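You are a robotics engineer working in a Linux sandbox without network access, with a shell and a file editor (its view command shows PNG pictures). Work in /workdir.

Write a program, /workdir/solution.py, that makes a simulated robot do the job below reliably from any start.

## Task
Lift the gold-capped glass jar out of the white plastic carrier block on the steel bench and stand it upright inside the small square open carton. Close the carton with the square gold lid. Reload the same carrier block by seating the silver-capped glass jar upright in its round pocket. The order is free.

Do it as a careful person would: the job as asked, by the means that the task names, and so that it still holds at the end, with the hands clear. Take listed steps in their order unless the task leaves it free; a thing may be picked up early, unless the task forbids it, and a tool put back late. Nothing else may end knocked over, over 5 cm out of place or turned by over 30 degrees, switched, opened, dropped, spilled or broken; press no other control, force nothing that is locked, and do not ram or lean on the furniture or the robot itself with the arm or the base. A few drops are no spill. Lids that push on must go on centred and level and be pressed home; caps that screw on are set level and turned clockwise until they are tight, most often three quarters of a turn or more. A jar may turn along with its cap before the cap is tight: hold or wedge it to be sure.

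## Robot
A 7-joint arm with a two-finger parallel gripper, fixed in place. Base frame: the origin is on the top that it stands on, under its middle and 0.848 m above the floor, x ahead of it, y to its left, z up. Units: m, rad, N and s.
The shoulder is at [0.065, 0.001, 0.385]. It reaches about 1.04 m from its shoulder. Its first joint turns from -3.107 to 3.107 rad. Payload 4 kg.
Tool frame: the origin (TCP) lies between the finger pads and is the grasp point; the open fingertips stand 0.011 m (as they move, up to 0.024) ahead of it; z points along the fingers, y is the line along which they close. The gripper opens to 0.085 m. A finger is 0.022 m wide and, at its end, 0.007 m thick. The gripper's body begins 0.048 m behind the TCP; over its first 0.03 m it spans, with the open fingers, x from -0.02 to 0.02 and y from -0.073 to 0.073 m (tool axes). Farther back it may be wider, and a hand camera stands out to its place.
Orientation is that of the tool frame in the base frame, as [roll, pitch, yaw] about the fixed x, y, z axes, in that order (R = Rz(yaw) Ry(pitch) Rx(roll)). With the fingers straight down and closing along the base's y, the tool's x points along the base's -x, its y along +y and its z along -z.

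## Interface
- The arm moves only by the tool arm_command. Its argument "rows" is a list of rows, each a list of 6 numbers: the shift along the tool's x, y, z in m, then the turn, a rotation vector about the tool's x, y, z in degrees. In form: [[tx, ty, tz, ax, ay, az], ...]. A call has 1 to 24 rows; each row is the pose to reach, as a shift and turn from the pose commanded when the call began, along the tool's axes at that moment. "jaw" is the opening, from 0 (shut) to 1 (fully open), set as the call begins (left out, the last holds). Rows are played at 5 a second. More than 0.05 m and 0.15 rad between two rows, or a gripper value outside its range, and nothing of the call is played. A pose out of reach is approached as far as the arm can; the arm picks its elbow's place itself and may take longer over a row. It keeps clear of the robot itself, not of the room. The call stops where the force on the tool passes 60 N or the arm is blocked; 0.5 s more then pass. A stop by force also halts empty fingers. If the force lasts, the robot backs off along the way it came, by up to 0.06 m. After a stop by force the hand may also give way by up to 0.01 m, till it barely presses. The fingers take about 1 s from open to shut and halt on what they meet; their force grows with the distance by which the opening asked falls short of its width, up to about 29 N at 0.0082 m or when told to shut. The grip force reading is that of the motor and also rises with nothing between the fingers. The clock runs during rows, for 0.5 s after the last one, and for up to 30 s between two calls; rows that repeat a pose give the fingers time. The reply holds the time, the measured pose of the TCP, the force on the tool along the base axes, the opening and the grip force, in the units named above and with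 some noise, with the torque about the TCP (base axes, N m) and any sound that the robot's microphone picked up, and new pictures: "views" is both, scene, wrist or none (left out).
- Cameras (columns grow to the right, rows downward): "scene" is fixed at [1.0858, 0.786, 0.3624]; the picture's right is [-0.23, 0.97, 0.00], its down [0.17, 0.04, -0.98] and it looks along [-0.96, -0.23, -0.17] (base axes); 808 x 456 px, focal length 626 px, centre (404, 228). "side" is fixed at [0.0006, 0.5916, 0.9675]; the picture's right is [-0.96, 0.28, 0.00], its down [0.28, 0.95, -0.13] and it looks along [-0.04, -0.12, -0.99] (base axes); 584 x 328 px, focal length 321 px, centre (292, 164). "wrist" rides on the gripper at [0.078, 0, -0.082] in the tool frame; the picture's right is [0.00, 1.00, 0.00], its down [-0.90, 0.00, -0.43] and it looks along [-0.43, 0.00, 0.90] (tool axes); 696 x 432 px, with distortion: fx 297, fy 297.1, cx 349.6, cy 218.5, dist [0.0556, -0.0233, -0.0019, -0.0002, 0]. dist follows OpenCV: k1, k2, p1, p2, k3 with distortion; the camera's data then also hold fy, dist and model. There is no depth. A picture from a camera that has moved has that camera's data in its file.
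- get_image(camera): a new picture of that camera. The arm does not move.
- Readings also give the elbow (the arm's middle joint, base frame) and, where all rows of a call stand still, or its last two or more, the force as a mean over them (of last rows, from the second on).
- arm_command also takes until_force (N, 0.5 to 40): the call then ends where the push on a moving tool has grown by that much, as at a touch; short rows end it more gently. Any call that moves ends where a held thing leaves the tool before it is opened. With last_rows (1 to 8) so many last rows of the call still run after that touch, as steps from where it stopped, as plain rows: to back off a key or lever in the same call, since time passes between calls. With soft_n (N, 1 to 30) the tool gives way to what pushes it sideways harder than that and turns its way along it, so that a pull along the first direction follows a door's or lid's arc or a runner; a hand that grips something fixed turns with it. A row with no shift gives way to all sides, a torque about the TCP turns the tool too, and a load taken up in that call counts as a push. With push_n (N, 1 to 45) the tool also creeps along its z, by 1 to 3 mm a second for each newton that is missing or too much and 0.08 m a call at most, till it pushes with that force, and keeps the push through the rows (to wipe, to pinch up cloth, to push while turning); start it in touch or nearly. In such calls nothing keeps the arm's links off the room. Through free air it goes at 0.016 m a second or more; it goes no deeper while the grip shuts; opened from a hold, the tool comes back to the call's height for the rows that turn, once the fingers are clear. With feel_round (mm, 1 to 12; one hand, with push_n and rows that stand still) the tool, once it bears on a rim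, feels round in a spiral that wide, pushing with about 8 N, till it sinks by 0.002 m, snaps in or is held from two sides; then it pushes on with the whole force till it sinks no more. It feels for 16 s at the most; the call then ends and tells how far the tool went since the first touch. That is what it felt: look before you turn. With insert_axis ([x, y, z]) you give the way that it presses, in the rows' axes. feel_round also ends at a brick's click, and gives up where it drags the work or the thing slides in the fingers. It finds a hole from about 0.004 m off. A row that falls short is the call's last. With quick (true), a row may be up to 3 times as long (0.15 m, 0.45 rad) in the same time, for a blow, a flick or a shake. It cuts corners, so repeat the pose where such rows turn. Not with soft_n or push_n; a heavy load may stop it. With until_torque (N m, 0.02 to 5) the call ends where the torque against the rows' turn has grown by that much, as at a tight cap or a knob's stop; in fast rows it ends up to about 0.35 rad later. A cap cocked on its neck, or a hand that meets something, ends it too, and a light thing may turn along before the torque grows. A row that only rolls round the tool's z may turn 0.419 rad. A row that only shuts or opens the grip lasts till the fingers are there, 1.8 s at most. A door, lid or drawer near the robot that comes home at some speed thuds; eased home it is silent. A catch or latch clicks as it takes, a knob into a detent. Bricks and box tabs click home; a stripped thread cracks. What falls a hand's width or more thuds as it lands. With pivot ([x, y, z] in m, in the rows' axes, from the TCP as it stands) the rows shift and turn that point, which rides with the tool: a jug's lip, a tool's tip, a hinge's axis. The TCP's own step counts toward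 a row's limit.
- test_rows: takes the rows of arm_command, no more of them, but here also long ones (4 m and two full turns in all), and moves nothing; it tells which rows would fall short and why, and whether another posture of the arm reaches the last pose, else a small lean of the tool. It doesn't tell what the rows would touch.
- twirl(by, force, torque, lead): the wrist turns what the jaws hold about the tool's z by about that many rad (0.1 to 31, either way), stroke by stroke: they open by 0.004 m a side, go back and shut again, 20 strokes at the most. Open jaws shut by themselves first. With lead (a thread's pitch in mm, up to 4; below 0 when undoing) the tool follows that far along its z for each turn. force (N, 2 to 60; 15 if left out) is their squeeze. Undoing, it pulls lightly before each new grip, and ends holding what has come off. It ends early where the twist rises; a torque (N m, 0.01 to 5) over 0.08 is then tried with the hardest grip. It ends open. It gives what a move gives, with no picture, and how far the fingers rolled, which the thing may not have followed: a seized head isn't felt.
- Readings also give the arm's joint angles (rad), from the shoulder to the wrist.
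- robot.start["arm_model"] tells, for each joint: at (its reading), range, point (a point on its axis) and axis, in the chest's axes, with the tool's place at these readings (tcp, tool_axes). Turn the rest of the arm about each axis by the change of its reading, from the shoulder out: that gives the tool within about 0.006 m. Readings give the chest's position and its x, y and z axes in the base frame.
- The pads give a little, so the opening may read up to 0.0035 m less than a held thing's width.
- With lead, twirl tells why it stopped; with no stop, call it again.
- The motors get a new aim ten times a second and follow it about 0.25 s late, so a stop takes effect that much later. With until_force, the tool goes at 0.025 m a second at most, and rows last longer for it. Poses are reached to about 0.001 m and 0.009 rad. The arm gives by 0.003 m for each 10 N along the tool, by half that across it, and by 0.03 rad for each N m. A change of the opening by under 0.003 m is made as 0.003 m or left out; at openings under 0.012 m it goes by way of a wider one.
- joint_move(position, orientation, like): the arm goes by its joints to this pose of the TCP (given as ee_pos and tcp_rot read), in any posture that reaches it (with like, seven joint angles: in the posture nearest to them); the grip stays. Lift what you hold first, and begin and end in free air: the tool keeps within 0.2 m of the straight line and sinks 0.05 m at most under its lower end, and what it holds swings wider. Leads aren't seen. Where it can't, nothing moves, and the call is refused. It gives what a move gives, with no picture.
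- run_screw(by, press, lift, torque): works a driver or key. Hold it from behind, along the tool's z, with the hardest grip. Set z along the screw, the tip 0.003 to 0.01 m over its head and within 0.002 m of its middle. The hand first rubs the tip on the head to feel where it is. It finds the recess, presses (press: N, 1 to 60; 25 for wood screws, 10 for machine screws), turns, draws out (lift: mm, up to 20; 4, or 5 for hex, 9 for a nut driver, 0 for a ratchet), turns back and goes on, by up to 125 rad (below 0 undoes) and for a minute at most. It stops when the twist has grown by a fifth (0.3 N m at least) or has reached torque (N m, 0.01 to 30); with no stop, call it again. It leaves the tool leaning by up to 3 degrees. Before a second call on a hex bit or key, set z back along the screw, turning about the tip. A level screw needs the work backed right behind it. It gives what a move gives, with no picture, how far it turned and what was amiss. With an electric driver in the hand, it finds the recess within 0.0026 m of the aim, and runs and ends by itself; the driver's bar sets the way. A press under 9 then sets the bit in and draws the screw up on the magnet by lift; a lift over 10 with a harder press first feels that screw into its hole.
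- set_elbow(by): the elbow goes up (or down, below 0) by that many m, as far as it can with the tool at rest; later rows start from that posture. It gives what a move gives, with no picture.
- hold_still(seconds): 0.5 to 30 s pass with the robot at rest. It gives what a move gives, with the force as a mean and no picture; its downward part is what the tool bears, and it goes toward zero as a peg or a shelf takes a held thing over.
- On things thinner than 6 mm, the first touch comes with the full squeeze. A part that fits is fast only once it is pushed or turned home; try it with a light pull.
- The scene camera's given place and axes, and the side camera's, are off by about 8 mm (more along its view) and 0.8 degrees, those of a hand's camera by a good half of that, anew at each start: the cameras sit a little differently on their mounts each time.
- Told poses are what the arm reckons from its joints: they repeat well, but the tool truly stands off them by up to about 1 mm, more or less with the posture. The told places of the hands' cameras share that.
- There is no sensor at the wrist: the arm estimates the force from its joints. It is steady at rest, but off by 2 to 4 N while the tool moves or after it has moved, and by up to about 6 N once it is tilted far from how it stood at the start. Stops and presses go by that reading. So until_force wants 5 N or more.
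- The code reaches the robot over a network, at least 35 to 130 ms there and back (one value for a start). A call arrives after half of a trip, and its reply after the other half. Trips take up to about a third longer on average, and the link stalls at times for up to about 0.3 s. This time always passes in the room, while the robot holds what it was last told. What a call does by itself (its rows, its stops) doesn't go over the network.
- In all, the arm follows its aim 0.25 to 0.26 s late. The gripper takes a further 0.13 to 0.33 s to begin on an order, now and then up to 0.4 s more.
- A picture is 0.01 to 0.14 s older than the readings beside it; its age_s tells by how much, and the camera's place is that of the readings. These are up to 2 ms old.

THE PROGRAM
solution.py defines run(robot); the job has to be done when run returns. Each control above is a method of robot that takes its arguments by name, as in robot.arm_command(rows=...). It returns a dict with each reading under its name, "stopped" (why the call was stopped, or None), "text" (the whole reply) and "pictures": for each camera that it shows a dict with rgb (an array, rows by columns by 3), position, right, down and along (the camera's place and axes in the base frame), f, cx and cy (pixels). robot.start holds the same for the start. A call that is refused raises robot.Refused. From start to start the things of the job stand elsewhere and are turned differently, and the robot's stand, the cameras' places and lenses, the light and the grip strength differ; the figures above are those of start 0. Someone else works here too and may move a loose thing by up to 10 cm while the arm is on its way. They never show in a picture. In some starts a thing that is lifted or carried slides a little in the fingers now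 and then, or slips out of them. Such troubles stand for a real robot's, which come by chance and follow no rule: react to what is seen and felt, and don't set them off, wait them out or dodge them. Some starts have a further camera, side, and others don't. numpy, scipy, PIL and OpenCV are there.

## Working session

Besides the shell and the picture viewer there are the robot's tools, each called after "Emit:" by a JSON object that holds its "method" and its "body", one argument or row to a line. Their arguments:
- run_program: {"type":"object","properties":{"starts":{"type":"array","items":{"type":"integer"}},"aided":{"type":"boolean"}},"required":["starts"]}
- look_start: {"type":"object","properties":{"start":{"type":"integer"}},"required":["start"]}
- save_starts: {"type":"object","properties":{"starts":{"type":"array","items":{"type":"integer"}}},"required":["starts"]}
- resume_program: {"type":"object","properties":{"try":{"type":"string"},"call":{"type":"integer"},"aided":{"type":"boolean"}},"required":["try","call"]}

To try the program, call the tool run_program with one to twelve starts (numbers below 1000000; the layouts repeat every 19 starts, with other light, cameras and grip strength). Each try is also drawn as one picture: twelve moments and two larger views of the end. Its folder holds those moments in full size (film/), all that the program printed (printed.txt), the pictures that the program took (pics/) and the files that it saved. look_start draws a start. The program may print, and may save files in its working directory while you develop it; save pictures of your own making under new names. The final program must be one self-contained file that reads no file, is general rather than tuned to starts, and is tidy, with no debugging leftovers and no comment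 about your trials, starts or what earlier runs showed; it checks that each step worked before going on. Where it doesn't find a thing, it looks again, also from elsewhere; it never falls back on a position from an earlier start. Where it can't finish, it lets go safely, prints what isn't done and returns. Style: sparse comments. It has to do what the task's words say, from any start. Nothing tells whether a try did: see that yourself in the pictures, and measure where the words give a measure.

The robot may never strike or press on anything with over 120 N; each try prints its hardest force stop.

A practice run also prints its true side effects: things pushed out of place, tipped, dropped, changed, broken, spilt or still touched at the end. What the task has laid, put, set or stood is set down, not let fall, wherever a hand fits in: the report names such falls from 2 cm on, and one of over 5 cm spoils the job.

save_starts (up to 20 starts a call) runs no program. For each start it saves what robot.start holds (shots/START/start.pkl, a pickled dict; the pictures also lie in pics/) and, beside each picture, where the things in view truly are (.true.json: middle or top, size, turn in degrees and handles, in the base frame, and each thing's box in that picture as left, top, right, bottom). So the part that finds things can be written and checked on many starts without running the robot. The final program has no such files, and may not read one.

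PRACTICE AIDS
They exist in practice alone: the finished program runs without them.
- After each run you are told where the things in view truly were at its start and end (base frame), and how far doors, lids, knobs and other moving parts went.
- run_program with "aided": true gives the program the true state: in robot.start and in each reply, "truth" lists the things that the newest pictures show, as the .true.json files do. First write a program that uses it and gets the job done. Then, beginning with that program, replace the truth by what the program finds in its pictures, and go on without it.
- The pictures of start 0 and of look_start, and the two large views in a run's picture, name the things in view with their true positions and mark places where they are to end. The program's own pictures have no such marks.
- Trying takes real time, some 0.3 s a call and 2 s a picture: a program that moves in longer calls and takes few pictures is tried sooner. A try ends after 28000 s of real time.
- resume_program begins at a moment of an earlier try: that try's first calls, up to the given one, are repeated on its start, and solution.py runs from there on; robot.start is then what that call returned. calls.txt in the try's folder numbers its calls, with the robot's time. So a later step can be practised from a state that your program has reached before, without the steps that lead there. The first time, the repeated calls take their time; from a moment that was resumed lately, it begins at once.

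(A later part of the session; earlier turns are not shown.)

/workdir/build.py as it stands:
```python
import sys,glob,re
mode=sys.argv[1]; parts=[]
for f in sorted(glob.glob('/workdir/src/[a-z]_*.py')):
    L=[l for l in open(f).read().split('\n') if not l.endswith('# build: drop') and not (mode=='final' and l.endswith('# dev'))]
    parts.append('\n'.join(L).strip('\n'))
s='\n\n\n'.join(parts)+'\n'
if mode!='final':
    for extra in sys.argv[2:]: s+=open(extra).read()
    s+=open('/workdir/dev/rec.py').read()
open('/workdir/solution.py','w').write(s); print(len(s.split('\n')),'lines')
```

Emit:
{"method": "run_program", "body": {
  "starts": [414,412,420],
  "aided": true
}}

```text
start 414: the program ran to its end; ended at 837 s after 498 calls; force stops 0; side effects: none; picture: runs/065_start414/film.png
truly, at the start (base frame, m): gift box top [0.012, 0.788, 0.003], turned 77.0 degrees; carton lid middle [0.197, 0.865, 0.008], turned 152.0 degrees; jar carton middle [0.012, 0.788, 0.027], turned 77.0 degrees; silver-capped cream jar middle [0.21, 0.49, 0.021], turned -90.0 degrees; puck top [0.025, 0.45, 0.062], turned -90.0 degrees; press lever middle [0.455, 0.272, 0.302], turned to -0.0 degrees (shut 0.0, open 90.0); press ram middle [0.46, 0.31, 0.185], slid to -0.0 (shut 0.0, open 0.056); jar cap middle [0.21, 0.49, 0.038], turned -90.0 degrees; jar cap middle [0.025, 0.45, 0.1], turned -90.0 degrees; check scale middle [0.265, 0.295, 0.009], turned -90.0 degrees; inner plug middle [0.364, 0.493, 0.007], turned -90.0 degrees; jar cap middle [0.435, 0.493, 0.015], turned -90.0 degrees; inner plug middle [0.364, 0.557, 0.007], turned -90.0 degrees; check scale tare button middle [0.179, 0.24, 0.019], slid to -0.0 (shut 0.0, open 0.002);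 jar cap middle [0.435, 0.557, 0.015], turned -90.0 degrees; capper button middle [0.29, 0.135, 0.068], slid to -0.0 (shut 0.0, open 0.003)
truly, at the end (base frame, m): gift box top [0.011, 0.785, 0.003], turned 77.0 degrees; carton lid middle [0.01, 0.784, 0.05], turned 167.0 degrees; jar carton middle [0.011, 0.785, 0.027], turned 77.0 degrees; puck top [0.025, 0.45, 0.062], turned -90.0 degrees; jar cap middle [0.008, 0.785, 0.042], turned -83.0 degrees; jar cap middle [0.025, 0.45, 0.1], turned -70.0 degrees; jar puck middle [0.025, 0.45, 0.044], turned -90.0 degrees; inner plug middle [0.364, 0.686, 0.007], turned -90.0 degrees; seals drawer middle [0.052, 1.03, -0.11], slid to 0.0 (shut 0.0, open 0.34)
truly, parts that move: press lever turns from 0 (shut) to 90 (open) degrees: -0 at the start, -0 to -0 on the way, -0 at the end; press ram slides from 0 (shut) to 56 (open) mm: -0 at the start, -0 to -0 on the way, -0 at the end; check scale tare button slides from 0 (shut) to 2 (open) mm: -0 at the start, -0 to -0 on the way, -0 at the end; capper button slides from 0 (shut) to 3 (open) mm: -0 at the start, -0 to -0 on the way, -0 at the end; packing drawer slides from 0 (shut) to 340 (open) mm: 0 at the start, 0 to 0 on the way, 0 at the end; seals drawer slides from 0 (shut) to 340 (open) mm: 0 at the start, 0 to 0 on the way, 0 at the end; outfeed start button slides from 0 (shut) to 3 (open) mm: -0 at the start, -0 to -0 on the way, -0 at the end; outfeed stop button slides from 0 (shut) to 3 (open) mm: -0 at the start, -0 to -0 on the way, -0 at the end

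start 412: the program ran to its end; ended at 780 s after 489 calls; force stops 0; side effects: none; picture: runs/065_start412/film.png
truly, at the start (base frame, m): gold-capped cream jar middle [0.025, 0.5, 0.083], turned -90.0 degrees; gift box top [0.032, 0.687, 0.003], turned -20.0 degrees; carton lid middle [0.247, 0.687, 0.008], turned -1.0 degrees; jar carton middle [0.032, 0.687, 0.027], turned -20.0 degrees; silver-capped cream jar middle [0.21, 0.54, 0.021], turned -90.0 degrees; puck top [0.025, 0.5, 0.062], turned -90.0 degrees; jar cap middle [0.025, 0.5, 0.1], turned -90.0 degrees; jar puck middle [0.025, 0.5, 0.044], turned -90.0 degrees; jar cap middle [0.21, 0.54, 0.038], turned -90.0 degrees
truly, at the end (base frame, m): gift box top [0.032, 0.689, 0.003], turned -19.0 degrees; carton lid middle [0.032, 0.69, 0.05], turned -20.0 degrees; jar carton middle [0.032, 0.689, 0.027], turned -19.0 degrees; silver-capped cream jar middle [0.025, 0.5, 0.083], turned -69.0 degrees; puck top [0.025, 0.5, 0.062], turned -90.0 degrees; jar cap middle [0.032, 0.688, 0.042], turned -90.0 degrees; jar cap middle [0.025, 0.5, 0.1], turned -69.0 degrees; jar puck middle [0.025, 0.5, 0.044], turned -90.0 degrees; inner plug middle [0.364, 0.672, 0.007], turned -90.0 degrees; inner plug middle [0.364, 0.736, 0.007], turned -90.0 degrees; inner plug middle [0.364, 0.607, 0.007], turned -90.0 degrees; inner plug middle [0.364, 0.543, 0.007], turned -90.0 degrees; closure tray middle [0.4, 0.64, 0.006], turned -90.0 degrees
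truly, parts that move: press lever turns from 0 (shut) to 90 (open) degrees: -0 at the start, -0 to -0 on the way, -0 at the end; press ram slides from 0 (shut) to 56 (open) mm: -0 at the start, -0 to -0 on the way, -0 at the end; check scale tare button slides from 0 (shut) to 2 (open) mm: -0 at the start, -0 to -0 on the way, -0 at the end; outfeed start button slides from 0 (shut) to 3 (open) mm: -0 at the start, -0 to -0 on the way, -0 at the end; capper button slides from 0 (shut) to 3 (open) mm: -0 at the start, -0 to -0 on the way, -0 at the end; outfeed stop button slides from 0 (shut) to 3 (open) mm: -0 at the start, -0 to -0 on the way, -0 at the end; counter reset button slides from 0 (shut) to 3 (open) mm: -0 at the start, -0 to -0 on the way, -0 at the end

start 420: the program ran to its end; ended at 785 s after 472 calls; force stops 0; side effects: none; picture: runs/065_start420/film.png
truly, at the start (base frame, m): gold-capped cream jar middle [0.025, 0.5, 0.083], turned -90.0 degrees; gift box top [0.044, 0.722, 0.003], turned -170.0 degrees; carton lid middle [0.185, 0.755, 0.008], turned 39.0 degrees; jar carton middle [0.044, 0.722, 0.027], turned -170.0 degrees; silver-capped cream jar middle [0.21, 0.54, 0.021], turned -90.0 degrees; puck top [0.025, 0.5, 0.062], turned -90.0 degrees; jar cap middle [0.025, 0.5, 0.1], turned -90.0 degrees; jar puck middle [0.025, 0.5, 0.044], turned -90.0 degrees
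truly, at the end (base frame, m): gift box top [0.045, 0.719, 0.003], turned -170.0 degrees; carton lid middle [0.044, 0.719, 0.05], turned 100.0 degrees; jar carton middle [0.045, 0.719, 0.027], turned -170.0 degrees; silver-capped cream jar middle [0.025, 0.5, 0.083], turned -70.0 degrees; puck top [0.025, 0.5, 0.062], turned -90.0 degrees; jar cap middle [0.044, 0.717, 0.042], turned -90.0 degrees; jar cap middle [0.025, 0.5, 0.1], turned -70.0 degrees; jar puck middle [0.025, 0.5, 0.044], turned -90.0 degrees; inner plug middle [0.364, 0.736, 0.007], turned -90.0 degrees; inner plug middle [0.364, 0.672, 0.007], turned -90.0 degrees; packing drawer middle [0.052, 0.52, -0.11], slid to 0.0 (shut 0.0, open 0.34); inner plug middle [0.364, 0.607, 0.007], turned -90.0 degrees; inner plug middle [0.364, 0.543, 0.007], turned -90.0 degrees; closure tray middle [0.4, 0.64, 0.006], turned -90.0 degrees
truly, parts that move: press lever turns from 0 (shut) to 90 (open) degrees: -0 at the start, -0 to -0 on the way, -0 at the end; press ram slides from 0 (shut) to 56 (open) mm: -0 at the start, -0 to -0 on the way, -0 at the end; packing drawer slides from 0 (shut) to 340 (open) mm: 0 at the start, 0 to 0 on the way, 0 at the end; check scale tare button slides from 0 (shut) to 2 (open) mm: -0 at the start, -0 to -0 on the way, -0 at the end; outfeed start button slides from 0 (shut) to 3 (open) mm: -0 at the start, -0 to -0 on the way, -0 at the end; capper button slides from 0 (shut) to 3 (open) mm: -0 at the start, -0 to -0 on the way, -0 at the end; counter reset button slides from 0 (shut) to 3 (open) mm: -0 at the start, -0 to -0 on the way, -0 at the end
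```

```bash
cd /workdir && python3 build.py final && awk 'length>120' solution.py | wc -l; grep -nE "note\(|# dev|build:|open\(|pickle|truth|start [0-9]|trial" solution.py; python3 -m pyflakes solution.py 2>&1 | head; python3 - <<'E'
import ast,re
s=open('/workdir/solution.py').read(); t=ast.parse(s)
names=set()
for n in ast.walk(t):
    if isinstance(n,(ast.FunctionDef,ast.ClassDef)): names.add(n.name)
for n in t.body:
    if isinstance(n,ast.Assign):
        for x in ast.walk(n.targets[0]):
            if isinstance(x,ast.Name): names.add(x.id)
print([n for n in names if len(re.findall(r'\b'+n+r'\b',s))<2])
E
grep -n "#" solution.py; cp solution.py final_v2.py
```

```text
1618 lines
0
python3.13: No module named pyflakes
['__matmul__', '__getitem__']
12:# The robot's own mast and base plate, as blocks for clearance().
15:# Joints 2 to 7 with the hand above the shoulder, and with it well above the bench.
25:# ---------------------------------------------------------------- geometry
161:# ---------------------------------------------------------------- edge models
215:# ---------------------------------------------------------------- pictures
477:# ---------------------------------------------------------------- things in any pose
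584:# ---------------------------------------------------------------- the arm
768:            # The force reading drifts in motion, so a touch has to last or to recur at the same place.
791:# ---------------------------------------------------------------- what stands where
1138:            # Other things' edges can pass for part of a jar.
1189:# ---------------------------------------------------------------- the job
1251:            # Edge first, the lid is held near that edge, or it would jam between the fingers' links.
1287:        # The gold jar is held high, since the fingers do not fit into the carton.
1355:        # Seen aslant by the hand's camera, a held jar seems a little farther back than it is.
1506:        # The open fingers pass the carton 15 degrees off square, and touch it at 24.
1530:            # A lid that hangs on the carton's rim stands a little high and off centre.
```

```bash
cd /workdir && cat src/b_see.py
```

```text
from a_base import *  # build: drop

# ---------------------------------------------------------------- edge models

GREY, YELLOW = 0, 1
ALWAYS, FACING, AVERTED, INSIDE, BESIDE = range(5)
CREASE, CONTOUR, PLAIN = range(3)


class Shape:
    """Level outlines below the middle of a thing's top. Each has a channel, a sign
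    (1: inner side brighter, -1: darker, 0: either) and a rule for when it shows.
    band holds points that are all lit alike."""

    def __init__(self, period, opening, *outlines, band=None):
        self.period, self.opening, self.band = period, opening, band
        self.points = np.vstack([o[0][0] for o in outlines])
        self.normals = np.vstack([o[0][1] for o in outlines])
        self.channel, self.sign, self.rule = (
            np.concatenate([np.full(len(o[0][0]), o[k]) for o in outlines]) for k in (1, 2, 3))
        self.size = np.hypot(*self.points[:, :2].T).max()

    def shown(self, eye):
        ray = eye - self.points
        facing = np.sum(ray * self.normals, 1) > 0
        rim = self.points[:, :2] - ray[:, :2] * (self.points[:, 2] / ray[:, 2])[:, None]
        reach = np.abs(rim).max(1) if self.period == np.pi / 2 else np.hypot(*rim.T)
        middle = np.hypot(*((rim + self.points[:, :2]) / 2).T)
        beside = np.minimum(reach, middle) > COLLAR_R + 0.004
        return np.choose(self.rule, [True, facing, ~facing, reach < self.opening, beside])


CAP = Shape(0, 0,
            (circle(0.0276, 0, 48), GREY, 0, ALWAYS),
            (circle(0.0245, 0, 48), GREY, 0, ALWAYS),
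            band=np.vstack([circle(r, 0, 48)[0] for r in (0.0254, 0.0267)]))
LID = Shape(np.pi / 2, 0,
            (rectangle(LID_W, LID_W, 0, 56), YELLOW, 1, AVERTED),
            (rectangle(LID_W, LID_W, 0, 56), GREY, 1, FACING),
            (rectangle(LID_W, LID_W, -LID_H, 56), YELLOW, 1, FACING))
RIM = ((rectangle(BOX_W, BOX_W, 0, 56), GREY, 0, ALWAYS),
       (rectangle(0.062, 0.062, 0, 56), GREY, -1, ALWAYS))
EMPTY_BOX = Shape(np.pi / 2, 0.030, *RIM,
                  (rectangle(0.062, 0.062, BOX_FLOOR - BOX_H, 32), GREY, -1, INSIDE))
BOX = Shape(np.pi / 2, 0, *RIM)
BLOCK = ((rectangle(BASE_L - 0.0015, BASE_W - 0.0015, BASE_H - COLLAR_H, 80, 0.75), GREY, 0, BESIDE),)
LOADED_CARRIER = Shape(np.pi, 0, *BLOCK,
                       (circle(COLLAR_R, 0, 24, rad(100)), GREY, 1, FACING),
                       (circle(0.0276, JAR_SEATED - COLLAR_H, 24), GREY, 0, ALWAYS),
                       (circle(0.0245, JAR_SEATED - COLLAR_H, 24), GREY, 0, ALWAYS))
EMPTY_CARRIER = Shape(np.pi, 0.028, *BLOCK,
                      (circle(COLLAR_R, 0, 40, rad(100)), GREY, 1, ALWAYS),
                      (circle(0.0297, 0, 32, rad(100)), GREY, -1, ALWAYS),
                      (circle(0.0286, POCKET_FLOOR - COLLAR_H, 48), GREY, -1, INSIDE))


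# ---------------------------------------------------------------- pictures

def sample(image, uv):
    uv = np.asarray(uv, np.float32)
    flat = uv.reshape(len(uv), -1, 2)
    out = cv2.remap(image, flat[..., 0], flat[..., 1], cv2.INTER_LINEAR)
    return out.reshape(uv.shape[:-1] + image.shape[2:])


class Camera:
    """mount is the hand camera's error: a turn and a shift in its own axes."""

    def __init__(self, picture, mount):
        self.lens = {name: value for name, value in picture.items() if name != 'rgb'}
        self.mount = mount
        u, _, vt = np.linalg.svd(np.array([picture['right'], picture['down'], picture['along']]).T)
        self.told_axes, self.told_eye = u @ vt, np.array(picture['position'])

    @property
    def eye(self):
        return self.told_eye + self.told_axes @ self.mount[3:]

    @property
    def axes(self):
        return self.told_axes @ turn(self.mount[:3])

    def project(self, points):
        p = self.lens
        c = (points - self.eye) @ self.axes
        depth = np.maximum(c[..., 2], 1e-3)
        x, y = np.clip(c[..., 0] / depth, -1.6, 1.6), np.clip(c[..., 1] / depth, -1.2, 1.2)
        k1, k2, p1, p2, k3 = p.get('dist', np.zeros(5))
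        r2 = x * x + y * y
        gain = 1 + r2 * (k1 + r2 * (k2 + r2 * k3))
        u = p['f'] * (x * gain + 2 * p1 * x * y + p2 * (r2 + 2 * x * x)) + p['cx']
        v = p.get('fy', p['f']) * (y * gain + p1 * (r2 + 2 * y * y) + 2 * p2 * x * y) + p['cy']
        return np.where(c[..., 2:] > 0.01, np.stack([u, v], -1), -99)

    def cast(self, uv, z):
        """Where a pixel's ray meets the level z."""
        p = self.lens
        matrix = np.array([[p['f'], 0, p['cx']], [0, p.get('fy', p['f']), p['cy']], [0, 0, 1]])
        x, y = cv2.undistortPoints(np.float64(uv).reshape(1, 1, 2), matrix, p.get('dist', np.zeros(5)))[0, 0]
        ray = self.axes @ [x, y, 1]
        return self.eye + ray * (z - self.eye[2]) / min(ray[2], -0.02)


class View(Camera):
    """A picture with its camera; free marks what the hand and its load do not hide."""

    def __init__(self, picture, mount):
        super().__init__(picture, mount)
        r, g, b = np.moveaxis(cv2.GaussianBlur(np.float32(picture['rgb']), (0, 0), 0.7) + 12, 2, 0)
        self.grey = 120 * np.log((r + g + b) / 3 + 30)
        self.yellow = cv2.GaussianBlur(100 * np.log((r + g) / (2 * b)), (0, 0), 0.7)
        self.slopes = np.dstack([cv2.Sobel(c, cv2.CV_32F, dx, 1 - dx, scale=0.125)
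                                 for c in (self.grey, self.yellow) for dx in (1, 0)])
        self.hand = None
        self.free = np.zeros(self.grey.shape, np.float32)
        self.free[3:-3, 3:-3] = 1

    def hide(self, points, margin):
        hull = cv2.convexHull(np.round(self.project(points)).astype(np.int32))
        cv2.fillConvexPoly(self.free, hull, 0)
        cv2.polylines(self.free, [hull], True, 0, 2 * margin)

    def hide_fingers(self, hand, width):
        self.hand = hand
        tip, y = fingertip(width), width / 2
        pad = [(0.011, y, tip), (0.011, y + 0.008, tip), (0.011, y, tip - 0.04), (0.012, y + 0.02, tip - 0.04)]
        link = [(0.018, y + 0.004, tip - 0.04), (0.018, y + 0.028, tip - 0.045), (0.02, 0.012, -0.075),
                (0.02, 0.07, -0.065)]
        for part in (pad, link):
            for side in (-1, 1):
                corners = np.array([(s * x, side * y, z) for x, y, z in part for s in (-1, 1)])
                self.hide(hand.points(corners), 6 if self.mount.any() else 22)
        self.free[-14:] = 0

    def discount(self, shape, pose):
        """Wipes out the edges of a thing that is known to stand there."""
        uv, _, _, seen = self.outline(shape, pose)
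        for pixel in np.round(uv[seen]).astype(int).tolist():
            cv2.circle(self.slopes, pixel, 3, 0, -1)

    def busy(self, points):
        """The share of the points that lie on edges; near 0 on the bare bench."""
        uv = self.project(points)
        free = sample(self.free, uv) > 0.99
        return np.sum(free & (np.linalg.norm(sample(self.slopes, uv)[..., :2], axis=-1) > 3), -1) / (free.sum(-1) + 1)

    def tint(self, points):
        """Their median yellowness."""
        uv = self.project(points)
        values = sample(self.yellow, uv)[sample(self.free, uv) > 0.99]
        return float(np.median(values)) if len(values) else 0.0

    def grain(self, channel, blur):
        """The direction of the edges around each pixel, as a doubled angle's cosine and sine."""
        g = self.slopes[..., 2 * channel:2 * channel + 2] @ [1, 1j]
        field = g * g / (np.abs(g) ** 2 + 2)
        return cv2.GaussianBlur(np.float32(np.dstack([field.real, field.imag])), (0, 0), blur)

    def outline(self, shape, pose):
        """The shape's points in the picture, their outward normals there, and which of them show."""
        points = pose.points(shape.points)
        uv = self.project(points)
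        along = self.project(points + 1e-4 * np.cross(UP, shape.normals) @ pose.axes.T) - uv
        normal = along[:, ::-1] * [-1, 1] / (np.linalg.norm(along, axis=1)[:, None] + 1e-9)
        shown = shape.shown((self.eye - pose.p) @ pose.axes)
        return uv, normal, shown, shown & (sample(self.free, uv) > 0.99)

    def edges(self, shape, uv, normal, offsets):
        """Edge strength and edge likeness (-1 to 1) at offsets along the normals."""
        slopes = sample(self.slopes, uv[:, None] + offsets[:, None] * normal[:, None])
        g = np.where(shape.channel[:, None, None] == GREY, slopes[..., :2], slopes[..., 2:])
        across = -np.sum(g * normal[:, None], 2)
        power = np.sum(g * g, 2)
        across = np.where(shape.sign[:, None] == 0, np.abs(across), np.maximum(across * shape.sign[:, None], 0))
        return across, np.maximum(2 * across ** 2 - power, -0.3 * power) / (power + 1.5)

    def match(self, shape, pose):
        """How well the shape fits there (up to 1), and the share of it that is in sight."""
        uv, normal, shown, seen = self.outline(shape, pose)
        if seen.sum() < 8:
            return 0.0, 0.0
        likeness = self.edges(shape, uv, normal, np.array([-0.6, 0, 0.6]))[1].max(1)
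        score = float(likeness[seen].mean())
        if shape.band is not None:
            uv = self.project(pose.points(shape.band))
            grey = sample(self.grey, uv)[sample(self.free, uv) > 0.99]
            score -= 0.02 * np.abs(grey - np.median(grey)).mean() - 0.08 if len(grey) else 0
        return score, seen.sum() / shown.sum()

    def fit(self, shape, place, start, spread, spans):
        """Moves the numbers that place() turns into a pose until the shape lies on the picture's edges."""
        x, spread = np.array(start, float), np.array(spread, float)
        for span in spans:
            uv, normal, _, seen = self.outline(shape, place(x))
            offsets = np.arange(-span, span + 0.1, 0.25)
            strength, likeness = self.edges(shape, uv, normal, offsets)
            peak = (strength >= np.roll(strength, 1, 1)) & (strength > np.roll(strength, -1, 1))
            peak[:, [0, -1]] = False
            merit = peak * np.maximum(likeness, 0) * strength ** 0.3 * np.exp(-(offsets / span) ** 2)
            best = merit.argmax(1)
            rows = np.arange(len(uv))
            weight = seen * peak[rows, best] * np.maximum(likeness[rows, best], 0)
            slope = np.array([np.sum((self.outline(shape, place(x + 0.01 * step))[0] - uv) * normal, 1) * 100
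                              for step in np.diag(spread)]).T
            move = np.zeros(len(x))
            for _ in range(4):
                w = weight / (1 + ((offsets[best] - slope @ move) / (0.3 * span)) ** 2)
                move = np.linalg.solve(slope.T * w @ slope + np.eye(len(x)),
                                       slope.T * w @ offsets[best] - (x - start) / spread)
            x += move * spread
        return x

    def settle(self, shape, place, starts, spread):
        """The best fit that can be reached from any of the starts."""
        def merit(x):
            return self.match(shape, place(x))[0]

        starts = sorted(starts, key=merit, reverse=True)[:3]
        spans = (4, 3, 2, 2) if shape.band is None else (2, 2, 1.5)
        return max((self.fit(shape, place, x, spread, spans) for x in starts), key=merit)

    def search(self, shape, z, around, radius, count):
        """The best fitting places (x, y, yaw) of an upright shape with its top at z."""
        cell = np.clip(np.linalg.norm(self.eye - at(around, z)) / 380, 0.0006, 0.002)
        n = fft.next_fast_len(int(2 * (radius + shape.size) / cell) + 4)
        line = (np.arange(n) - n // 2) * cell
        xs, ys = np.meshgrid(around[0] + line, around[1] + line, indexing='ij')
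        used = np.isin(shape.rule, (ALWAYS, AVERTED, BESIDE))
        layers = []
        for level in np.unique(shape.points[used, 2]):
            pick = used & (shape.points[:, 2] == level)
            grid = np.dstack([xs, ys, np.full_like(xs, z + level)])
            uv = np.concatenate([np.float32(self.project(rows)) for rows in np.array_split(grid, 8)])
            plane = sample((self.grey, self.yellow)[shape.channel[pick][0]], uv)
            g = cv2.Sobel(plane, cv2.CV_32F, 0, 1, scale=0.125) + 1j * cv2.Sobel(plane, cv2.CV_32F, 1, 0, scale=0.125)
            field = ndimage.gaussian_filter(g * g / (np.abs(g) ** 2 + 2) * (sample(self.free, uv) > 0.99), 0.7)
            layers.append((pick, fft.fft2(field.astype(np.complex64))))
        best, yaws = np.full((n, n), -1.0), np.zeros((n, n))
        for yaw in np.arange(0, shape.period + 1e-6, 0.003 / shape.size):
            total = 0
            for pick, spectrum in layers:
                i, j = np.round(shape.points[pick] @ turn(yaw * UP).T / cell).astype(int)[:, :2].T
                normal = shape.normals[pick] @ turn(yaw * UP).T
                kernel = np.zeros((n, n), np.complex64)
                np.add.at(kernel, (i, j), (normal[:, 0] + 1j * normal[:, 1]) ** 2)
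                total = total + spectrum * np.conj(fft.fft2(kernel))
            score = fft.ifft2(total).real / used.sum()
            yaws[score > best] = yaw
            best = np.maximum(best, score)
        peaks = (best == ndimage.maximum_filter(best, int(0.008 / cell))) & (best > 0.1)
        peaks &= np.hypot(xs - around[0], ys - around[1]) < radius
        order = np.argsort(-best[peaks])[:count]
        return np.c_[xs[peaks], ys[peaks], yaws[peaks]][order]

    def find(self, shape, z, around, radius, count=6):
        """Sightings of an upright shape, the best first."""
        found = []
        for x, y, yaw in self.search(shape, z, around, radius, count):
            top = np.array([x, y, z])
            ray = top - self.eye
            basis = np.c_[np.eye(3)[:, :2], ray]

            def place(v):
                return standing(top + basis @ v[:3], v[3])

            steps = np.arange(-2, 3) * 0.0018 if shape.band is None else np.arange(-4, 5) * 0.0012
            starts = [(dx, dy, 0, yaw) for dx in steps for dy in steps]
            v = self.settle(shape, place, starts, [0.005, 0.005, 0.002 / np.linalg.norm(ray), 0.1])
            found.append(Sighting(self, shape, z, place(v)))
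        return sorted(found, key=lambda s: -s.score * min(1, s.share / 0.8))


class Sighting:
    """An upright shape as one view shows it; it follows later corrections of the camera's mount.
    grip is the hand's pose if the fingers were shut on it."""

    def __init__(self, view, shape, z, pose):
        self.camera, self.shape, self.z, self.grip = Camera(view.lens, view.mount), shape, z, None
        self.score, self.share = view.match(shape, pose)
        self.local = (pose.p - view.eye) @ view.axes
        self.heading = pose.axes[:, 0] @ view.axes

    @property
    def top(self):
        ray = self.camera.axes @ self.local
        return self.camera.eye + ray * (self.z - self.camera.eye[2]) / ray[2]

    @property
    def height(self):
        """The top's height as told by its size in the picture."""
        return (self.camera.eye + self.camera.axes @ self.local)[2]

    @property
    def yaw(self):
        x, y, _ = self.camera.axes @ self.heading
        return np.arctan2(y, x)


def calibrate(mount, groups):
    """Sets the mount so that the sightings within each group, of one thing at one place, agree,
    and a thing that was seen in the grip lies midway between the pads."""
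    groups = [g for g in groups if g]
    seen, index = sum(groups, []), np.repeat(np.arange(len(groups)), [len(g) for g in groups])
    cameras = Pose([s.camera.told_eye for s in seen], [s.camera.told_axes for s in seen])
    reach = np.linalg.norm([s.local for s in seen], axis=1, keepdims=True)
    rays = np.array([s.local for s in seen]) / reach

    def errors(x):
        points = np.c_[x[6:].reshape(-1, 2)[index], [s.z for s in seen]]
        local = (np.einsum('ni,nij->nj', points - cameras.p, cameras.axes) - x[3:6]) @ turn(x[:3])
        return np.r_[x[:3] / 0.008, x[3:6] / 0.004, np.ravel(np.cross(local, rays) / (0.0005 + 0.0015 * reach)),
                     np.ravel((np.sum(local * rays, 1, keepdims=True) - reach) / (0.0007 + 0.06 * reach ** 2)),
                     [(p - s.grip.p) @ s.grip.axes[:, 1] / 0.0002 for p, s in zip(points, seen) if s.grip]]

    start = np.concatenate([mount] + [g[-1].top[:2] for g in groups])
    mount[:] = least_squares(errors, start, loss='soft_l1', f_scale=1.5, x_scale=0.001).x[:6]


# ---------------------------------------------------------------- things in any pose

class Solid:
    """Short lines on a convex body, in groups of (points, directions, one face, other face, kind).
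    A crease shows with either face, a contour with just one; plain lines run over even parts of the top."""

    def __init__(self, channel, hull, core, *groups):
        self.channel, self.hull, self.core = channel, hull, np.array([core])
        *parts, kind = map(np.vstack, zip(*[np.broadcast_arrays(*g[:4], [g[4]]) for g in groups]))
        self.parts, self.kind = np.float32(parts), kind[:, 0]
        self.middle = (parts[0].max(0) + parts[0].min(0)) / 2
        self.width, self.height = np.ptp(hull, axis=0)[1:]

    def lines(self, view, poses, plain):
        """Where the lines lie in the picture, their directions there, and their lengths if they face the camera."""
        pick = (self.kind == PLAIN) == plain
        points, directions, one, other = self.parts[:, pick]
        ray = np.float32((view.eye - poses.p)[:, None] @ poses.axes) - points
        one, other = np.sum(ray * one, 2) > 0, np.sum(ray * other, 2) > 0
        uv = view.project(poses.points(points))
        along = (view.project(poses.points(points + 0.001 * directions)) - uv) @ [1, 1j] + 1e-9
        shown = (one ^ other) | (one & (self.kind[pick] != CONTOUR))
        return uv, along / np.abs(along), shown * np.abs(along)

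    def match(self, views, poses, blur=0.7):
        """How well each of the poses fits the views, up to 1."""
        total, weight = np.zeros(len(poses.p)), np.full(len(poses.p), 5.0)
        for view in views:
            grain = view.grain(self.channel, blur)
            for part in (slice(k, k + 500) for k in range(0, len(total), 500)):
                uv, along, shown = self.lines(view, poses[part], False)
                free = sample(view.free, uv)
                total[part] -= np.sum(shown * free * np.real(sample(grain, uv) @ [1, -1j] * along ** 2), 1)
                weight[part] += np.sum(shown * (0.5 + 0.5 * free), 1)
        return total / weight

    def roughness(self, views, pose):
        total = weight = 2.0
        for view in views:
            uv, along, shown = self.lines(view, pose[None], True)
            shown *= sample(view.free, uv)
            slope = np.abs(np.real(sample(view.slopes, uv)[..., :2] @ [1, -1j] * along))
            total, weight = total + np.sum(shown * np.minimum(slope, 6)), weight + shown.sum()
        return total / weight

    def bottom(self, poses):
        return poses.p[:, 2] + (poses.axes[:, 2] @ self.hull.T).min(1)

    def sunk(self, poses, blocks):
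        return excess(-self.bottom(poses), 0.002) + excess(-clearance(poses, self.core, blocks), 0.003)

    def scatter(self, spot, blocks, n=60000):
        """Poses near the spot in which it may rest: flat or on its side on the bench, or any way against a block."""
        rng = np.random.default_rng(0)
        free = np.arange(n) % 3 > 0
        lean = np.where(free, np.arccos(rng.uniform(-1, 1, n)), rng.choice([0, 0.5, 0.5, 0.5, 1], n) * np.pi)
        angles = np.c_[rng.uniform(0, 6.3, n), lean, free * rng.uniform(0, 6.3, n)]
        poses = Pose(at(spot, 0) + rng.uniform(-0.06, 0.06, (n, 3)) * [1, 1, 0],
                     Rotation.from_euler('ZYZ', angles).as_matrix()) @ Pose(-self.middle)
        poses = poses.raised(free * rng.uniform(0, 0.1, n) - self.bottom(poses))
        touching = clearance(poses, np.c_[self.hull, np.zeros(len(self.hull))], blocks) < 0.012
        return poses[(self.sunk(poses, blocks) < 0.003) & (touching | ~free)]

    def anneal(self, views, poses, steps, blocks):
        """Shakes the best poses by ever smaller steps; none may sink into the bench or the blocks."""
        rng = np.random.default_rng(0)
        for step in steps:
            merit = self.match(views, poses, 0.5 + 500 * step) - 40 * self.sunk(poses, blocks)
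            best = np.argsort(-merit)[:int(4 + 1.2e7 * step ** 2)]
            shake = step * rng.normal(size=(1200, 6)) * (np.arange(1200) >= len(best))[:, None]
            nudge = Pose(self.middle + 0.5 * shake[:, :3], Rotation.from_rotvec(30 * shake[:, 3:]).as_matrix())
            poses = poses[np.resize(best, 1200)] @ nudge @ Pose(-self.middle)
        return merit[best[0]], poses[0]

    def locate(self, views, spot, blocks, axis):
        """Score and pose of the best fit near the spot. Its top is the plainer end, in doubt the one towards axis."""
        steps = 0.004 * 0.75 ** np.arange(10)
        fits = [self.anneal(views, self.scatter(spot, blocks), steps, blocks)]
        for spread, first in ((0.02, 2), (0.001, 6)):
            flips = Pose(2 * self.middle + np.outer(np.linspace(-spread, spread, 200), UP), np.diag([1, -1, -1]))
            fits.append(self.anneal(views, (max(fits, key=lambda fit: fit[0])[1] @ flips)[:], steps[first:], blocks))
        note('  locate', [(round(s, 2), round(self.roughness(views, q), 1), q.p.round(3).tolist(), round(np.degrees(q.lean))) for s, q in fits])  # dev
        return max(fits, key=lambda fit: fit[0] - 0.1 * self.roughness(views, fit[1]) + 0.08 * axis @ fit[1].axes[:, 2])


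def jar_solid(n=24):
    """The glass hardly shows, so the lines are those of the cap."""
    rim, out = circle(JAR_R, 0, n)
    along = np.cross(UP, out)
    half, edge = np.tan(np.pi / n) * along, JAR_R * unit(np.arange(16) * np.pi / 8)
    return Solid(GREY, np.vstack([edge, edge - JAR_H * UP]), (0, 0, -JAR_H / 2, JAR_H / 2),
                 (0.0276 * out, along, out, UP, CREASE), (0.0245 * out, along, UP, UP, CREASE),
                 (rim - 0.004 * UP, along, out, out, CREASE),
                 (rim - CAP_H * UP, along, out, -UP, CREASE), (0.025 * out - CAP_H * UP, along, -UP, -UP, CREASE),
                 *[(rim - z * UP, UP, out + half, out - half, CONTOUR) for z in (0.004, 0.0105, 0.017)],
                 (0.0276 * out - 0.002 * UP, along, out, out, PLAIN), (0.018 * out, along, UP, UP, PLAIN))


def lid_solid():
    rim, out = rectangle(LID_W, LID_W, 0, 28)
    along = np.cross(UP, out)
    corners, edge = (out + along)[::7] * LID_W / 2, rectangle(LID_W, LID_W, 0, 20, 1)[0]
    return Solid(YELLOW, np.vstack([edge, edge - LID_H * UP]), (0, 0, 0, 0),
                 (rim, along, out, UP, CONTOUR), (rim - LID_H * UP, along, out, -UP, CONTOUR),
                 *[(corners - z * UP, UP, out[::7], along[::7], CONTOUR) for z in (0.005, 0.011)],
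                 *[(rim * k, out, UP, UP, PLAIN) for k in (0.84, 0.92)])
```

Emit:
{"method": "run_program", "body": {
  "starts": [6000,6001,6002,6003,6004,6005]
}}

```text
start 6000: the program ran to its end; ended at 273 s after 179 calls; force stops 0; side effects: none; picture: runs/066_start6000/film.png
truly, at the start (base frame, m): gold-capped cream jar middle [0.025, 0.45, 0.083], turned -90.0 degrees; gift box top [0.012, 0.788, 0.003], turned 77.0 degrees; carton lid middle [0.197, 0.865, 0.008], turned 152.0 degrees; jar carton middle [0.012, 0.788, 0.027], turned 77.0 degrees; silver-capped cream jar middle [0.21, 0.49, 0.021], turned -90.0 degrees; puck top [0.025, 0.45, 0.062], turned -90.0 degrees; jar cap middle [0.025, 0.45, 0.1], turned -90.0 degrees; jar puck middle [0.025, 0.45, 0.044], turned -90.0 degrees; jar cap middle [0.21, 0.49, 0.038], turned -90.0 degrees; packing drawer middle [0.052, 0.47, -0.11], slid to 0.0 (shut 0.0, open 0.34)
truly, at the end (base frame, m): gift box top [0.012, 0.789, 0.003], turned 77.0 degrees; carton lid middle [0.012, 0.789, 0.05], turned 167.0 degrees; jar carton middle [0.012, 0.789, 0.027], turned 77.0 degrees; puck top [0.024, 0.45, 0.062], turned -90.0 degrees; jar cap middle [0.012, 0.788, 0.042], turned -83.0 degrees; jar cap middle [0.024, 0.45, 0.1], turned -70.0 degrees; jar puck middle [0.024, 0.45, 0.044], turned -90.0 degrees; seals drawer middle [0.053, 1.03, -0.11], slid to 0.0 (shut 0.0, open 0.34); inner plug middle [0.364, 0.686, 0.007], turned -90.0 degrees
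truly, parts that move: packing drawer slides from 0 (shut) to 340 (open) mm: 0 at the start, 0 to 0 on the way, 0 at the end; press lever turns from 0 (shut) to 90 (open) degrees: -0 at the start, -0 to -0 on the way, -0 at the end; press ram slides from 0 (shut) to 56 (open) mm: -0 at the start, -0 to -0 on the way, -0 at the end; seals drawer slides from 0 (shut) to 340 (open) mm: 0 at the start, 0 to 0 on the way, 0 at the end; check scale tare button slides from 0 (shut) to 2 (open) mm: -0 at the start, -0 to -0 on the way, -0 at the end; outfeed start button slides from 0 (shut) to 3 (open) mm: -0 at the start, -0 to -0 on the way, -0 at the end; capper button slides from 0 (shut) to 3 (open) mm: -0 at the start, -0 to -0 on the way, -0 at the end; outfeed stop button slides from 0 (shut) to 3 (open) mm: -0 at the start, -0 to -0 on the way, -0 at the end

start 6001: the program ran to its end; ended at 256 s after 171 calls; force stops 0; side effects: none; picture: runs/066_start6001/film.png
truly, at the start (base frame, m): gold-capped cream jar middle [0.025, 0.45, 0.083], turned -90.0 degrees; gift box top [0.003, 0.77, 0.003], turned -63.0 degrees; carton lid middle [0.145, 0.763, 0.008], turned -163.0 degrees; jar carton middle [0.003, 0.77, 0.027], turned -63.0 degrees; silver-capped cream jar middle [0.21, 0.49, 0.021], turned -90.0 degrees; puck top [0.025, 0.45, 0.062], turned -90.0 degrees; jar cap middle [0.025, 0.45, 0.1], turned -90.0 degrees; jar puck middle [0.025, 0.45, 0.044], turned -90.0 degrees; jar cap middle [0.21, 0.49, 0.038], turned -90.0 degrees
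truly, at the end (base frame, m): gift box top [0.004, 0.77, 0.003], turned -63.0 degrees; carton lid middle [0.003, 0.771, 0.05], turned -153.0 degrees; jar carton middle [0.004, 0.77, 0.027], turned -63.0 degrees; silver-capped cream jar middle [0.025, 0.45, 0.083], turned -70.0 degrees; puck top [0.026, 0.45, 0.062], turned -90.0 degrees; jar cap middle [0.005, 0.769, 0.042], turned -83.0 degrees; jar cap middle [0.025, 0.45, 0.1], turned -70.0 degrees; jar puck middle [0.026, 0.45, 0.044], turned -90.0 degrees; inner plug middle [0.364, 0.686, 0.007], turned -90.0 degrees
truly, parts that move: press ram slides from 0 (shut) to 56 (open) mm: -0 at the start, -0 to -0 on the way, -0 at the end; check scale tare button slides from 0 (shut) to 2 (open) mm: -0 at the start, -0 to -0 on the way, -0 at the end; outfeed start button slides from 0 (shut) to 3 (open) mm: -0 at the start, -0 to -0 on the way, -0 at the end; capper button slides from 0 (shut) to 3 (open) mm: -0 at the start, -0 to -0 on the way, -0 at the end; outfeed stop button slides from 0 (shut) to 3 (open) mm: -0 at the start, -0 to -0 on the way, -0 at the end; counter reset button slides from 0 (shut) to 3 (open) mm: -0 at the start, -0 to -0 on the way, -0 at the end

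start 6002: the program ran to its end; ended at 292 s after 191 calls; force stops 0; side effects: none; picture: runs/066_start6002/film.png
truly, at the start (base frame, m): gold-capped cream jar middle [0.025, 0.5, 0.083], turned -90.0 degrees; gift box top [0.061, 0.75, 0.003], turned 173.0 degrees; carton lid middle [0.197, 0.872, 0.008], turned -170.0 degrees; jar carton middle [0.061, 0.75, 0.027], turned 173.0 degrees; silver-capped cream jar middle [0.21, 0.54, 0.021], turned -90.0 degrees; puck top [0.025, 0.5, 0.062], turned -90.0 degrees; press lever middle [0.455, 0.322, 0.302], turned to -0.0 degrees (shut 0.0, open 90.0); press ram middle [0.46, 0.36, 0.185], slid to -0.0 (shut 0.0, open 0.056); capper button middle [0.29, 0.185, 0.068], slid to -0.0 (shut 0.0, open 0.003); counter reset button middle [0.29, 0.125, 0.068], slid to -0.0 (shut 0.0, open 0.003); outfeed start button middle [0.205, 0.18, 0.068], slid to -0.0 (shut 0.0, open 0.003); check scale middle [0.265, 0.345, 0.009], turned -90.0 degrees; outfeed stop button middle [0.205, 0.12, 0.068], slid to -0.0 (shut 0.0, open 0.003); outfeed speed dial middle [0.315, 0.055, 0.072], turned to 60.0 degrees (shut 0.0, open 120.0); check scale tare button middle [0.179, 0.29, 0.019], slid to -0.0 (shut 0.0, open 0.002); gripper lift switch middle [0.205, 0.045, 0.072], turned to 0.0 degrees (shut 0.0, open 90.0)
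truly, at the end (base frame, m): gift box top [0.06, 0.752, 0.003], turned 173.0 degrees; carton lid middle [0.06, 0.752, 0.05], turned 173.0 degrees; jar carton middle [0.06, 0.752, 0.027], turned 173.0 degrees; silver-capped cream jar middle [0.023, 0.5, 0.083], turned -70.0 degrees; puck top [0.023, 0.499, 0.062], turned -90.0 degrees; jar cap middle [0.059, 0.753, 0.042], turned -87.0 degrees; jar cap middle [0.023, 0.5, 0.1], turned -70.0 degrees; jar puck middle [0.023, 0.499, 0.044], turned -90.0 degrees; inner plug middle [0.364, 0.736, 0.007], turned -90.0 degrees; inner plug middle [0.364, 0.672, 0.007], turned -90.0 degrees; inner plug middle [0.364, 0.607, 0.007], turned -90.0 degrees; closure tray middle [0.4, 0.64, 0.006], turned -90.0 degrees; packing tray middle [0.4, 0.885, 0.015], turned 0.0 degrees; inner plug middle [0.364, 0.543, 0.007], turned -90.0 degrees; jar cap middle [0.435, 0.736, 0.015], turned -90.0 degrees; jar cap middle [0.435, 0.672, 0.015], turned -90.0 degrees
truly, parts that move: press lever turns from 0 (shut) to 90 (open) degrees: -0 at the start, -0 to -0 on the way, -0 at the end; press ram slides from 0 (shut) to 56 (open) mm: -0 at the start, -0 to -0 on the way, -0 at the end; capper button slides from 0 (shut) to 3 (open) mm: -0 at the start, -0 to -0 on the way, -0 at the end; counter reset button slides from 0 (shut) to 3 (open) mm: -0 at the start, -0 to -0 on the way, -0 at the end; outfeed start button slides from 0 (shut) to 3 (open) mm: -0 at the start, -0 to -0 on the way, -0 at the end; outfeed stop button slides from 0 (shut) to 3 (open) mm: -0 at the start, -0 to -0 on the way, -0 at the end; outfeed speed dial turns from 0 (shut) to 120 (open) degrees: 60 at the start, 60 to 60 on the way, 60 at the end; check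 scale tare button slides from 0 (shut) to 2 (open) mm: -0 at the start, -0 to -0 on the way, -0 at the end

start 6003: the program ran to its end; ended at 325 s after 202 calls; force stops 0; side effects: none; picture: runs/066_start6003/film.png
truly, at the start (base frame, m): gold-capped cream jar middle [0.55, -0.025, 0.083], turned 180.0 degrees; gift box top [0.972, -0.032, 0.003], turned 134.0 degrees; carton lid middle [0.738, -0.256, 0.008], turned -138.0 degrees; jar carton middle [0.972, -0.032, 0.027], turned 134.0 degrees; silver-capped cream jar middle [0.59, -0.21, 0.021], turned 180.0 degrees; puck top [0.55, -0.025, 0.062], turned 180.0 degrees; jar cap middle [0.55, -0.025, 0.1], turned 180.0 degrees; jar puck middle [0.55, -0.025, 0.044], turned 180.0 degrees; jar cap middle [0.59, -0.21, 0.038], turned 180.0 degrees; check scale tare button middle [0.34, -0.179, 0.019], slid to -0.0 (shut 0.0, open 0.002); check scale middle [0.395, -0.265, 0.009], turned 180.0 degrees
truly, at the end (base frame, m): gift box top [0.973, -0.042, 0.003], turned 155.0 degrees; carton lid middle [0.974, -0.042, 0.05], turned -114.0 degrees; jar carton middle [0.973, -0.042, 0.027], turned 155.0 degrees; puck top [0.55, -0.025, 0.062], turned 180.0 degrees; jar cap middle [0.973, -0.044, 0.042], turned -125.0 degrees; packing tray middle [0.935, -0.4, 0.015], turned -90.0 degrees; jar cap middle [0.55, -0.025, 0.1], turned -159.0 degrees; inner plug middle [0.786, -0.364, 0.007], turned 180.0 degrees; wide filling nozzle middle [1.32, -0.301, 0.186], turned 180.0 degrees
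truly, parts that move: check scale tare button slides from 0 (shut) to 2 (open) mm: -0 at the start, -0 to -0 on the way, -0 at the end; press lever turns from 0 (shut) to 90 (open) degrees: -0 at the start, -0 to -0 on the way, -0 at the end; press ram slides from 0 (shut) to 56 (open) mm: -0 at the start, -0 to -0 on the way, -0 at the end; outfeed start button slides from 0 (shut) to 3 (open) mm: -0 at the start, -0 to -0 on the way, -0 at the end; capper button slides from 0 (shut) to 3 (open) mm: -0 at the start, -0 to -0 on the way, -0 at the end; outfeed stop button slides from 0 (shut) to 3 (open) mm: -0 at the start, -0 to -0 on the way, -0 at the end; counter reset button slides from 0 (shut) to 3 (open) mm: -0 at the start, -0 to -0 on the way, -0 at the end

start 6004: the program ran to its end; ended at 260 s after 175 calls; force stops 0; side effects: none; picture: runs/066_start6004/film.png
truly, at the start (base frame, m): gift box top [0.016, 0.744, 0.003], turned -5.0 degrees; carton lid middle [0.164, 0.729, 0.008], turned -97.0 degrees; jar carton middle [0.016, 0.744, 0.027], turned -5.0 degrees; silver-capped cream jar middle [0.21, 0.54, 0.021], turned -90.0 degrees; puck top [0.025, 0.5, 0.062], turned -90.0 degrees; press lever middle [0.455, 0.322, 0.302], turned to -0.0 degrees (shut 0.0, open 90.0); press ram middle [0.46, 0.36, 0.185], slid to -0.0 (shut 0.0, open 0.056); jar cap middle [0.21, 0.54, 0.038], turned -90.0 degrees; check scale middle [0.265, 0.345, 0.009], turned -90.0 degrees; inner plug middle [0.364, 0.543, 0.007], turned -90.0 degrees; check scale tare button middle [0.179, 0.29, 0.019], slid to -0.0 (shut 0.0, open 0.002); jar cap middle [0.435, 0.543, 0.015], turned -90.0 degrees; capper button middle [0.29, 0.185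, 0.068], slid to -0.0 (shut 0.0, open 0.003); jar cap middle [0.025, 0.5, 0.1], turned -90.0 degrees; inner plug middle [0.364, 0.607, 0.007], turned -90.0 degrees; outfeed start button middle [0.205, 0.18, 0.068], slid to -0.0 (shut 0.0, open 0.003)
truly, at the end (base frame, m): gift box top [0.016, 0.745, 0.003], turned -5.0 degrees; carton lid middle [0.016, 0.745, 0.05], turned -94.0 degrees; jar carton middle [0.016, 0.745, 0.027], turned -5.0 degrees; silver-capped cream jar middle [0.025, 0.5, 0.083], turned -70.0 degrees; puck top [0.025, 0.5, 0.062], turned -90.0 degrees; jar cap middle [0.015, 0.744, 0.042], turned -84.0 degrees; jar cap middle [0.025, 0.5, 0.1], turned -70.0 degrees; jar puck middle [0.025, 0.5, 0.044], turned -90.0 degrees; inner plug middle [0.364, 0.736, 0.007], turned -90.0 degrees; inner plug middle [0.364, 0.672, 0.007], turned -90.0 degrees; inner plug middle [0.364, 0.607, 0.007], turned -90.0 degrees
truly, parts that move: press lever turns from 0 (shut) to 90 (open) degrees: -0 at the start, -0 to -0 on the way, -0 at the end; press ram slides from 0 (shut) to 56 (open) mm: -0 at the start, -0 to -0 on the way, -0 at the end; check scale tare button slides from 0 (shut) to 2 (open) mm: -0 at the start, -0 to -0 on the way, -0 at the end; capper button slides from 0 (shut) to 3 (open) mm: -0 at the start, -0 to -0 on the way, -0 at the end; outfeed start button slides from 0 (shut) to 3 (open) mm: -0 at the start, -0 to -0 on the way, -0 at the end; counter reset button slides from 0 (shut) to 3 (open) mm: -0 at the start, -0 to -0 on the way, -0 at the end

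start 6005: the program ran to its end; ended at 313 s after 194 calls; force stops 0; side effects: none; picture: runs/066_start6005/film.png
truly, at the start (base frame, m): gold-capped cream jar middle [0.025, 0.5, 0.083], turned -90.0 degrees; gift box top [0.04, 0.854, 0.003], turned -143.0 degrees; carton lid middle [0.14, 0.664, 0.008], turned -15.0 degrees; jar carton middle [0.04, 0.854, 0.027], turned -143.0 degrees; silver-capped cream jar middle [0.21, 0.54, 0.021], turned -90.0 degrees; puck top [0.025, 0.5, 0.062], turned -90.0 degrees; jar cap middle [0.025, 0.5, 0.1], turned -90.0 degrees; jar cap middle [0.21, 0.54, 0.038], turned -90.0 degrees; jar puck middle [0.025, 0.5, 0.044], turned -90.0 degrees; press lever middle [0.455, 0.322, 0.302], turned to -0.0 degrees (shut 0.0, open 90.0); check scale tare button middle [0.179, 0.29, 0.019], slid to -0.0 (shut 0.0, open 0.002); check scale middle [0.265, 0.345, 0.009], turned -90.0 degrees; press ram middle [0.46, 0.36, 0.185], slid to -0.0 (shut 0.0, open 0.056); outfeed start button middle [0.205, 0.18, 0.068], slid to -0.0 (shut 0.0, open 0.003); capper button middle [0.29, 0.185, 0.068], slid to -0.0 (shut 0.0, open 0.003); inner plug middle [0.364, 0.543, 0.007], turned -90.0 degrees
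truly, at the end (base frame, m): gift box top [0.039, 0.855, 0.003], turned -143.0 degrees; carton lid middle [0.038, 0.855, 0.05], turned -53.0 degrees; jar carton middle [0.039, 0.855, 0.027], turned -143.0 degrees; puck top [0.025, 0.5, 0.062], turned -90.0 degrees; jar cap middle [0.037, 0.857, 0.042], turned -93.0 degrees; jar cap middle [0.025, 0.5, 0.1], turned -70.0 degrees; jar puck middle [0.025, 0.5, 0.044], turned -90.0 degrees; inner plug middle [0.364, 0.736, 0.007], turned -90.0 degrees; packing tray middle [0.4, 0.885, 0.015], turned 0.0 degrees; inner plug middle [0.364, 0.672, 0.007], turned -90.0 degrees
truly, parts that move: press lever turns from 0 (shut) to 90 (open) degrees: -0 at the start, -0 to -0 on the way, -0 at the end; check scale tare button slides from 0 (shut) to 2 (open) mm: -0 at the start, -0 to -0 on the way, -0 at the end; press ram slides from 0 (shut) to 56 (open) mm: -0 at the start, -0 to -0 on the way, -0 at the end; outfeed start button slides from 0 (shut) to 3 (open) mm: -0 at the start, -0 to -0 on the way, -0 at the end; capper button slides from 0 (shut) to 3 (open) mm: -0 at the start, -0 to -0 on the way, -0 at the end; packing drawer slides from 0 (shut) to 340 (open) mm: 0 at the start, 0 to 0 on the way, 0 at the end; outfeed stop button slides from 0 (shut) to 3 (open) mm: -0 at the start, -0 to -0 on the way, -0 at the end; counter reset button slides from 0 (shut) to 3 (open) mm: -0 at the start, -0 to -0 on the way, -0 at the end
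```

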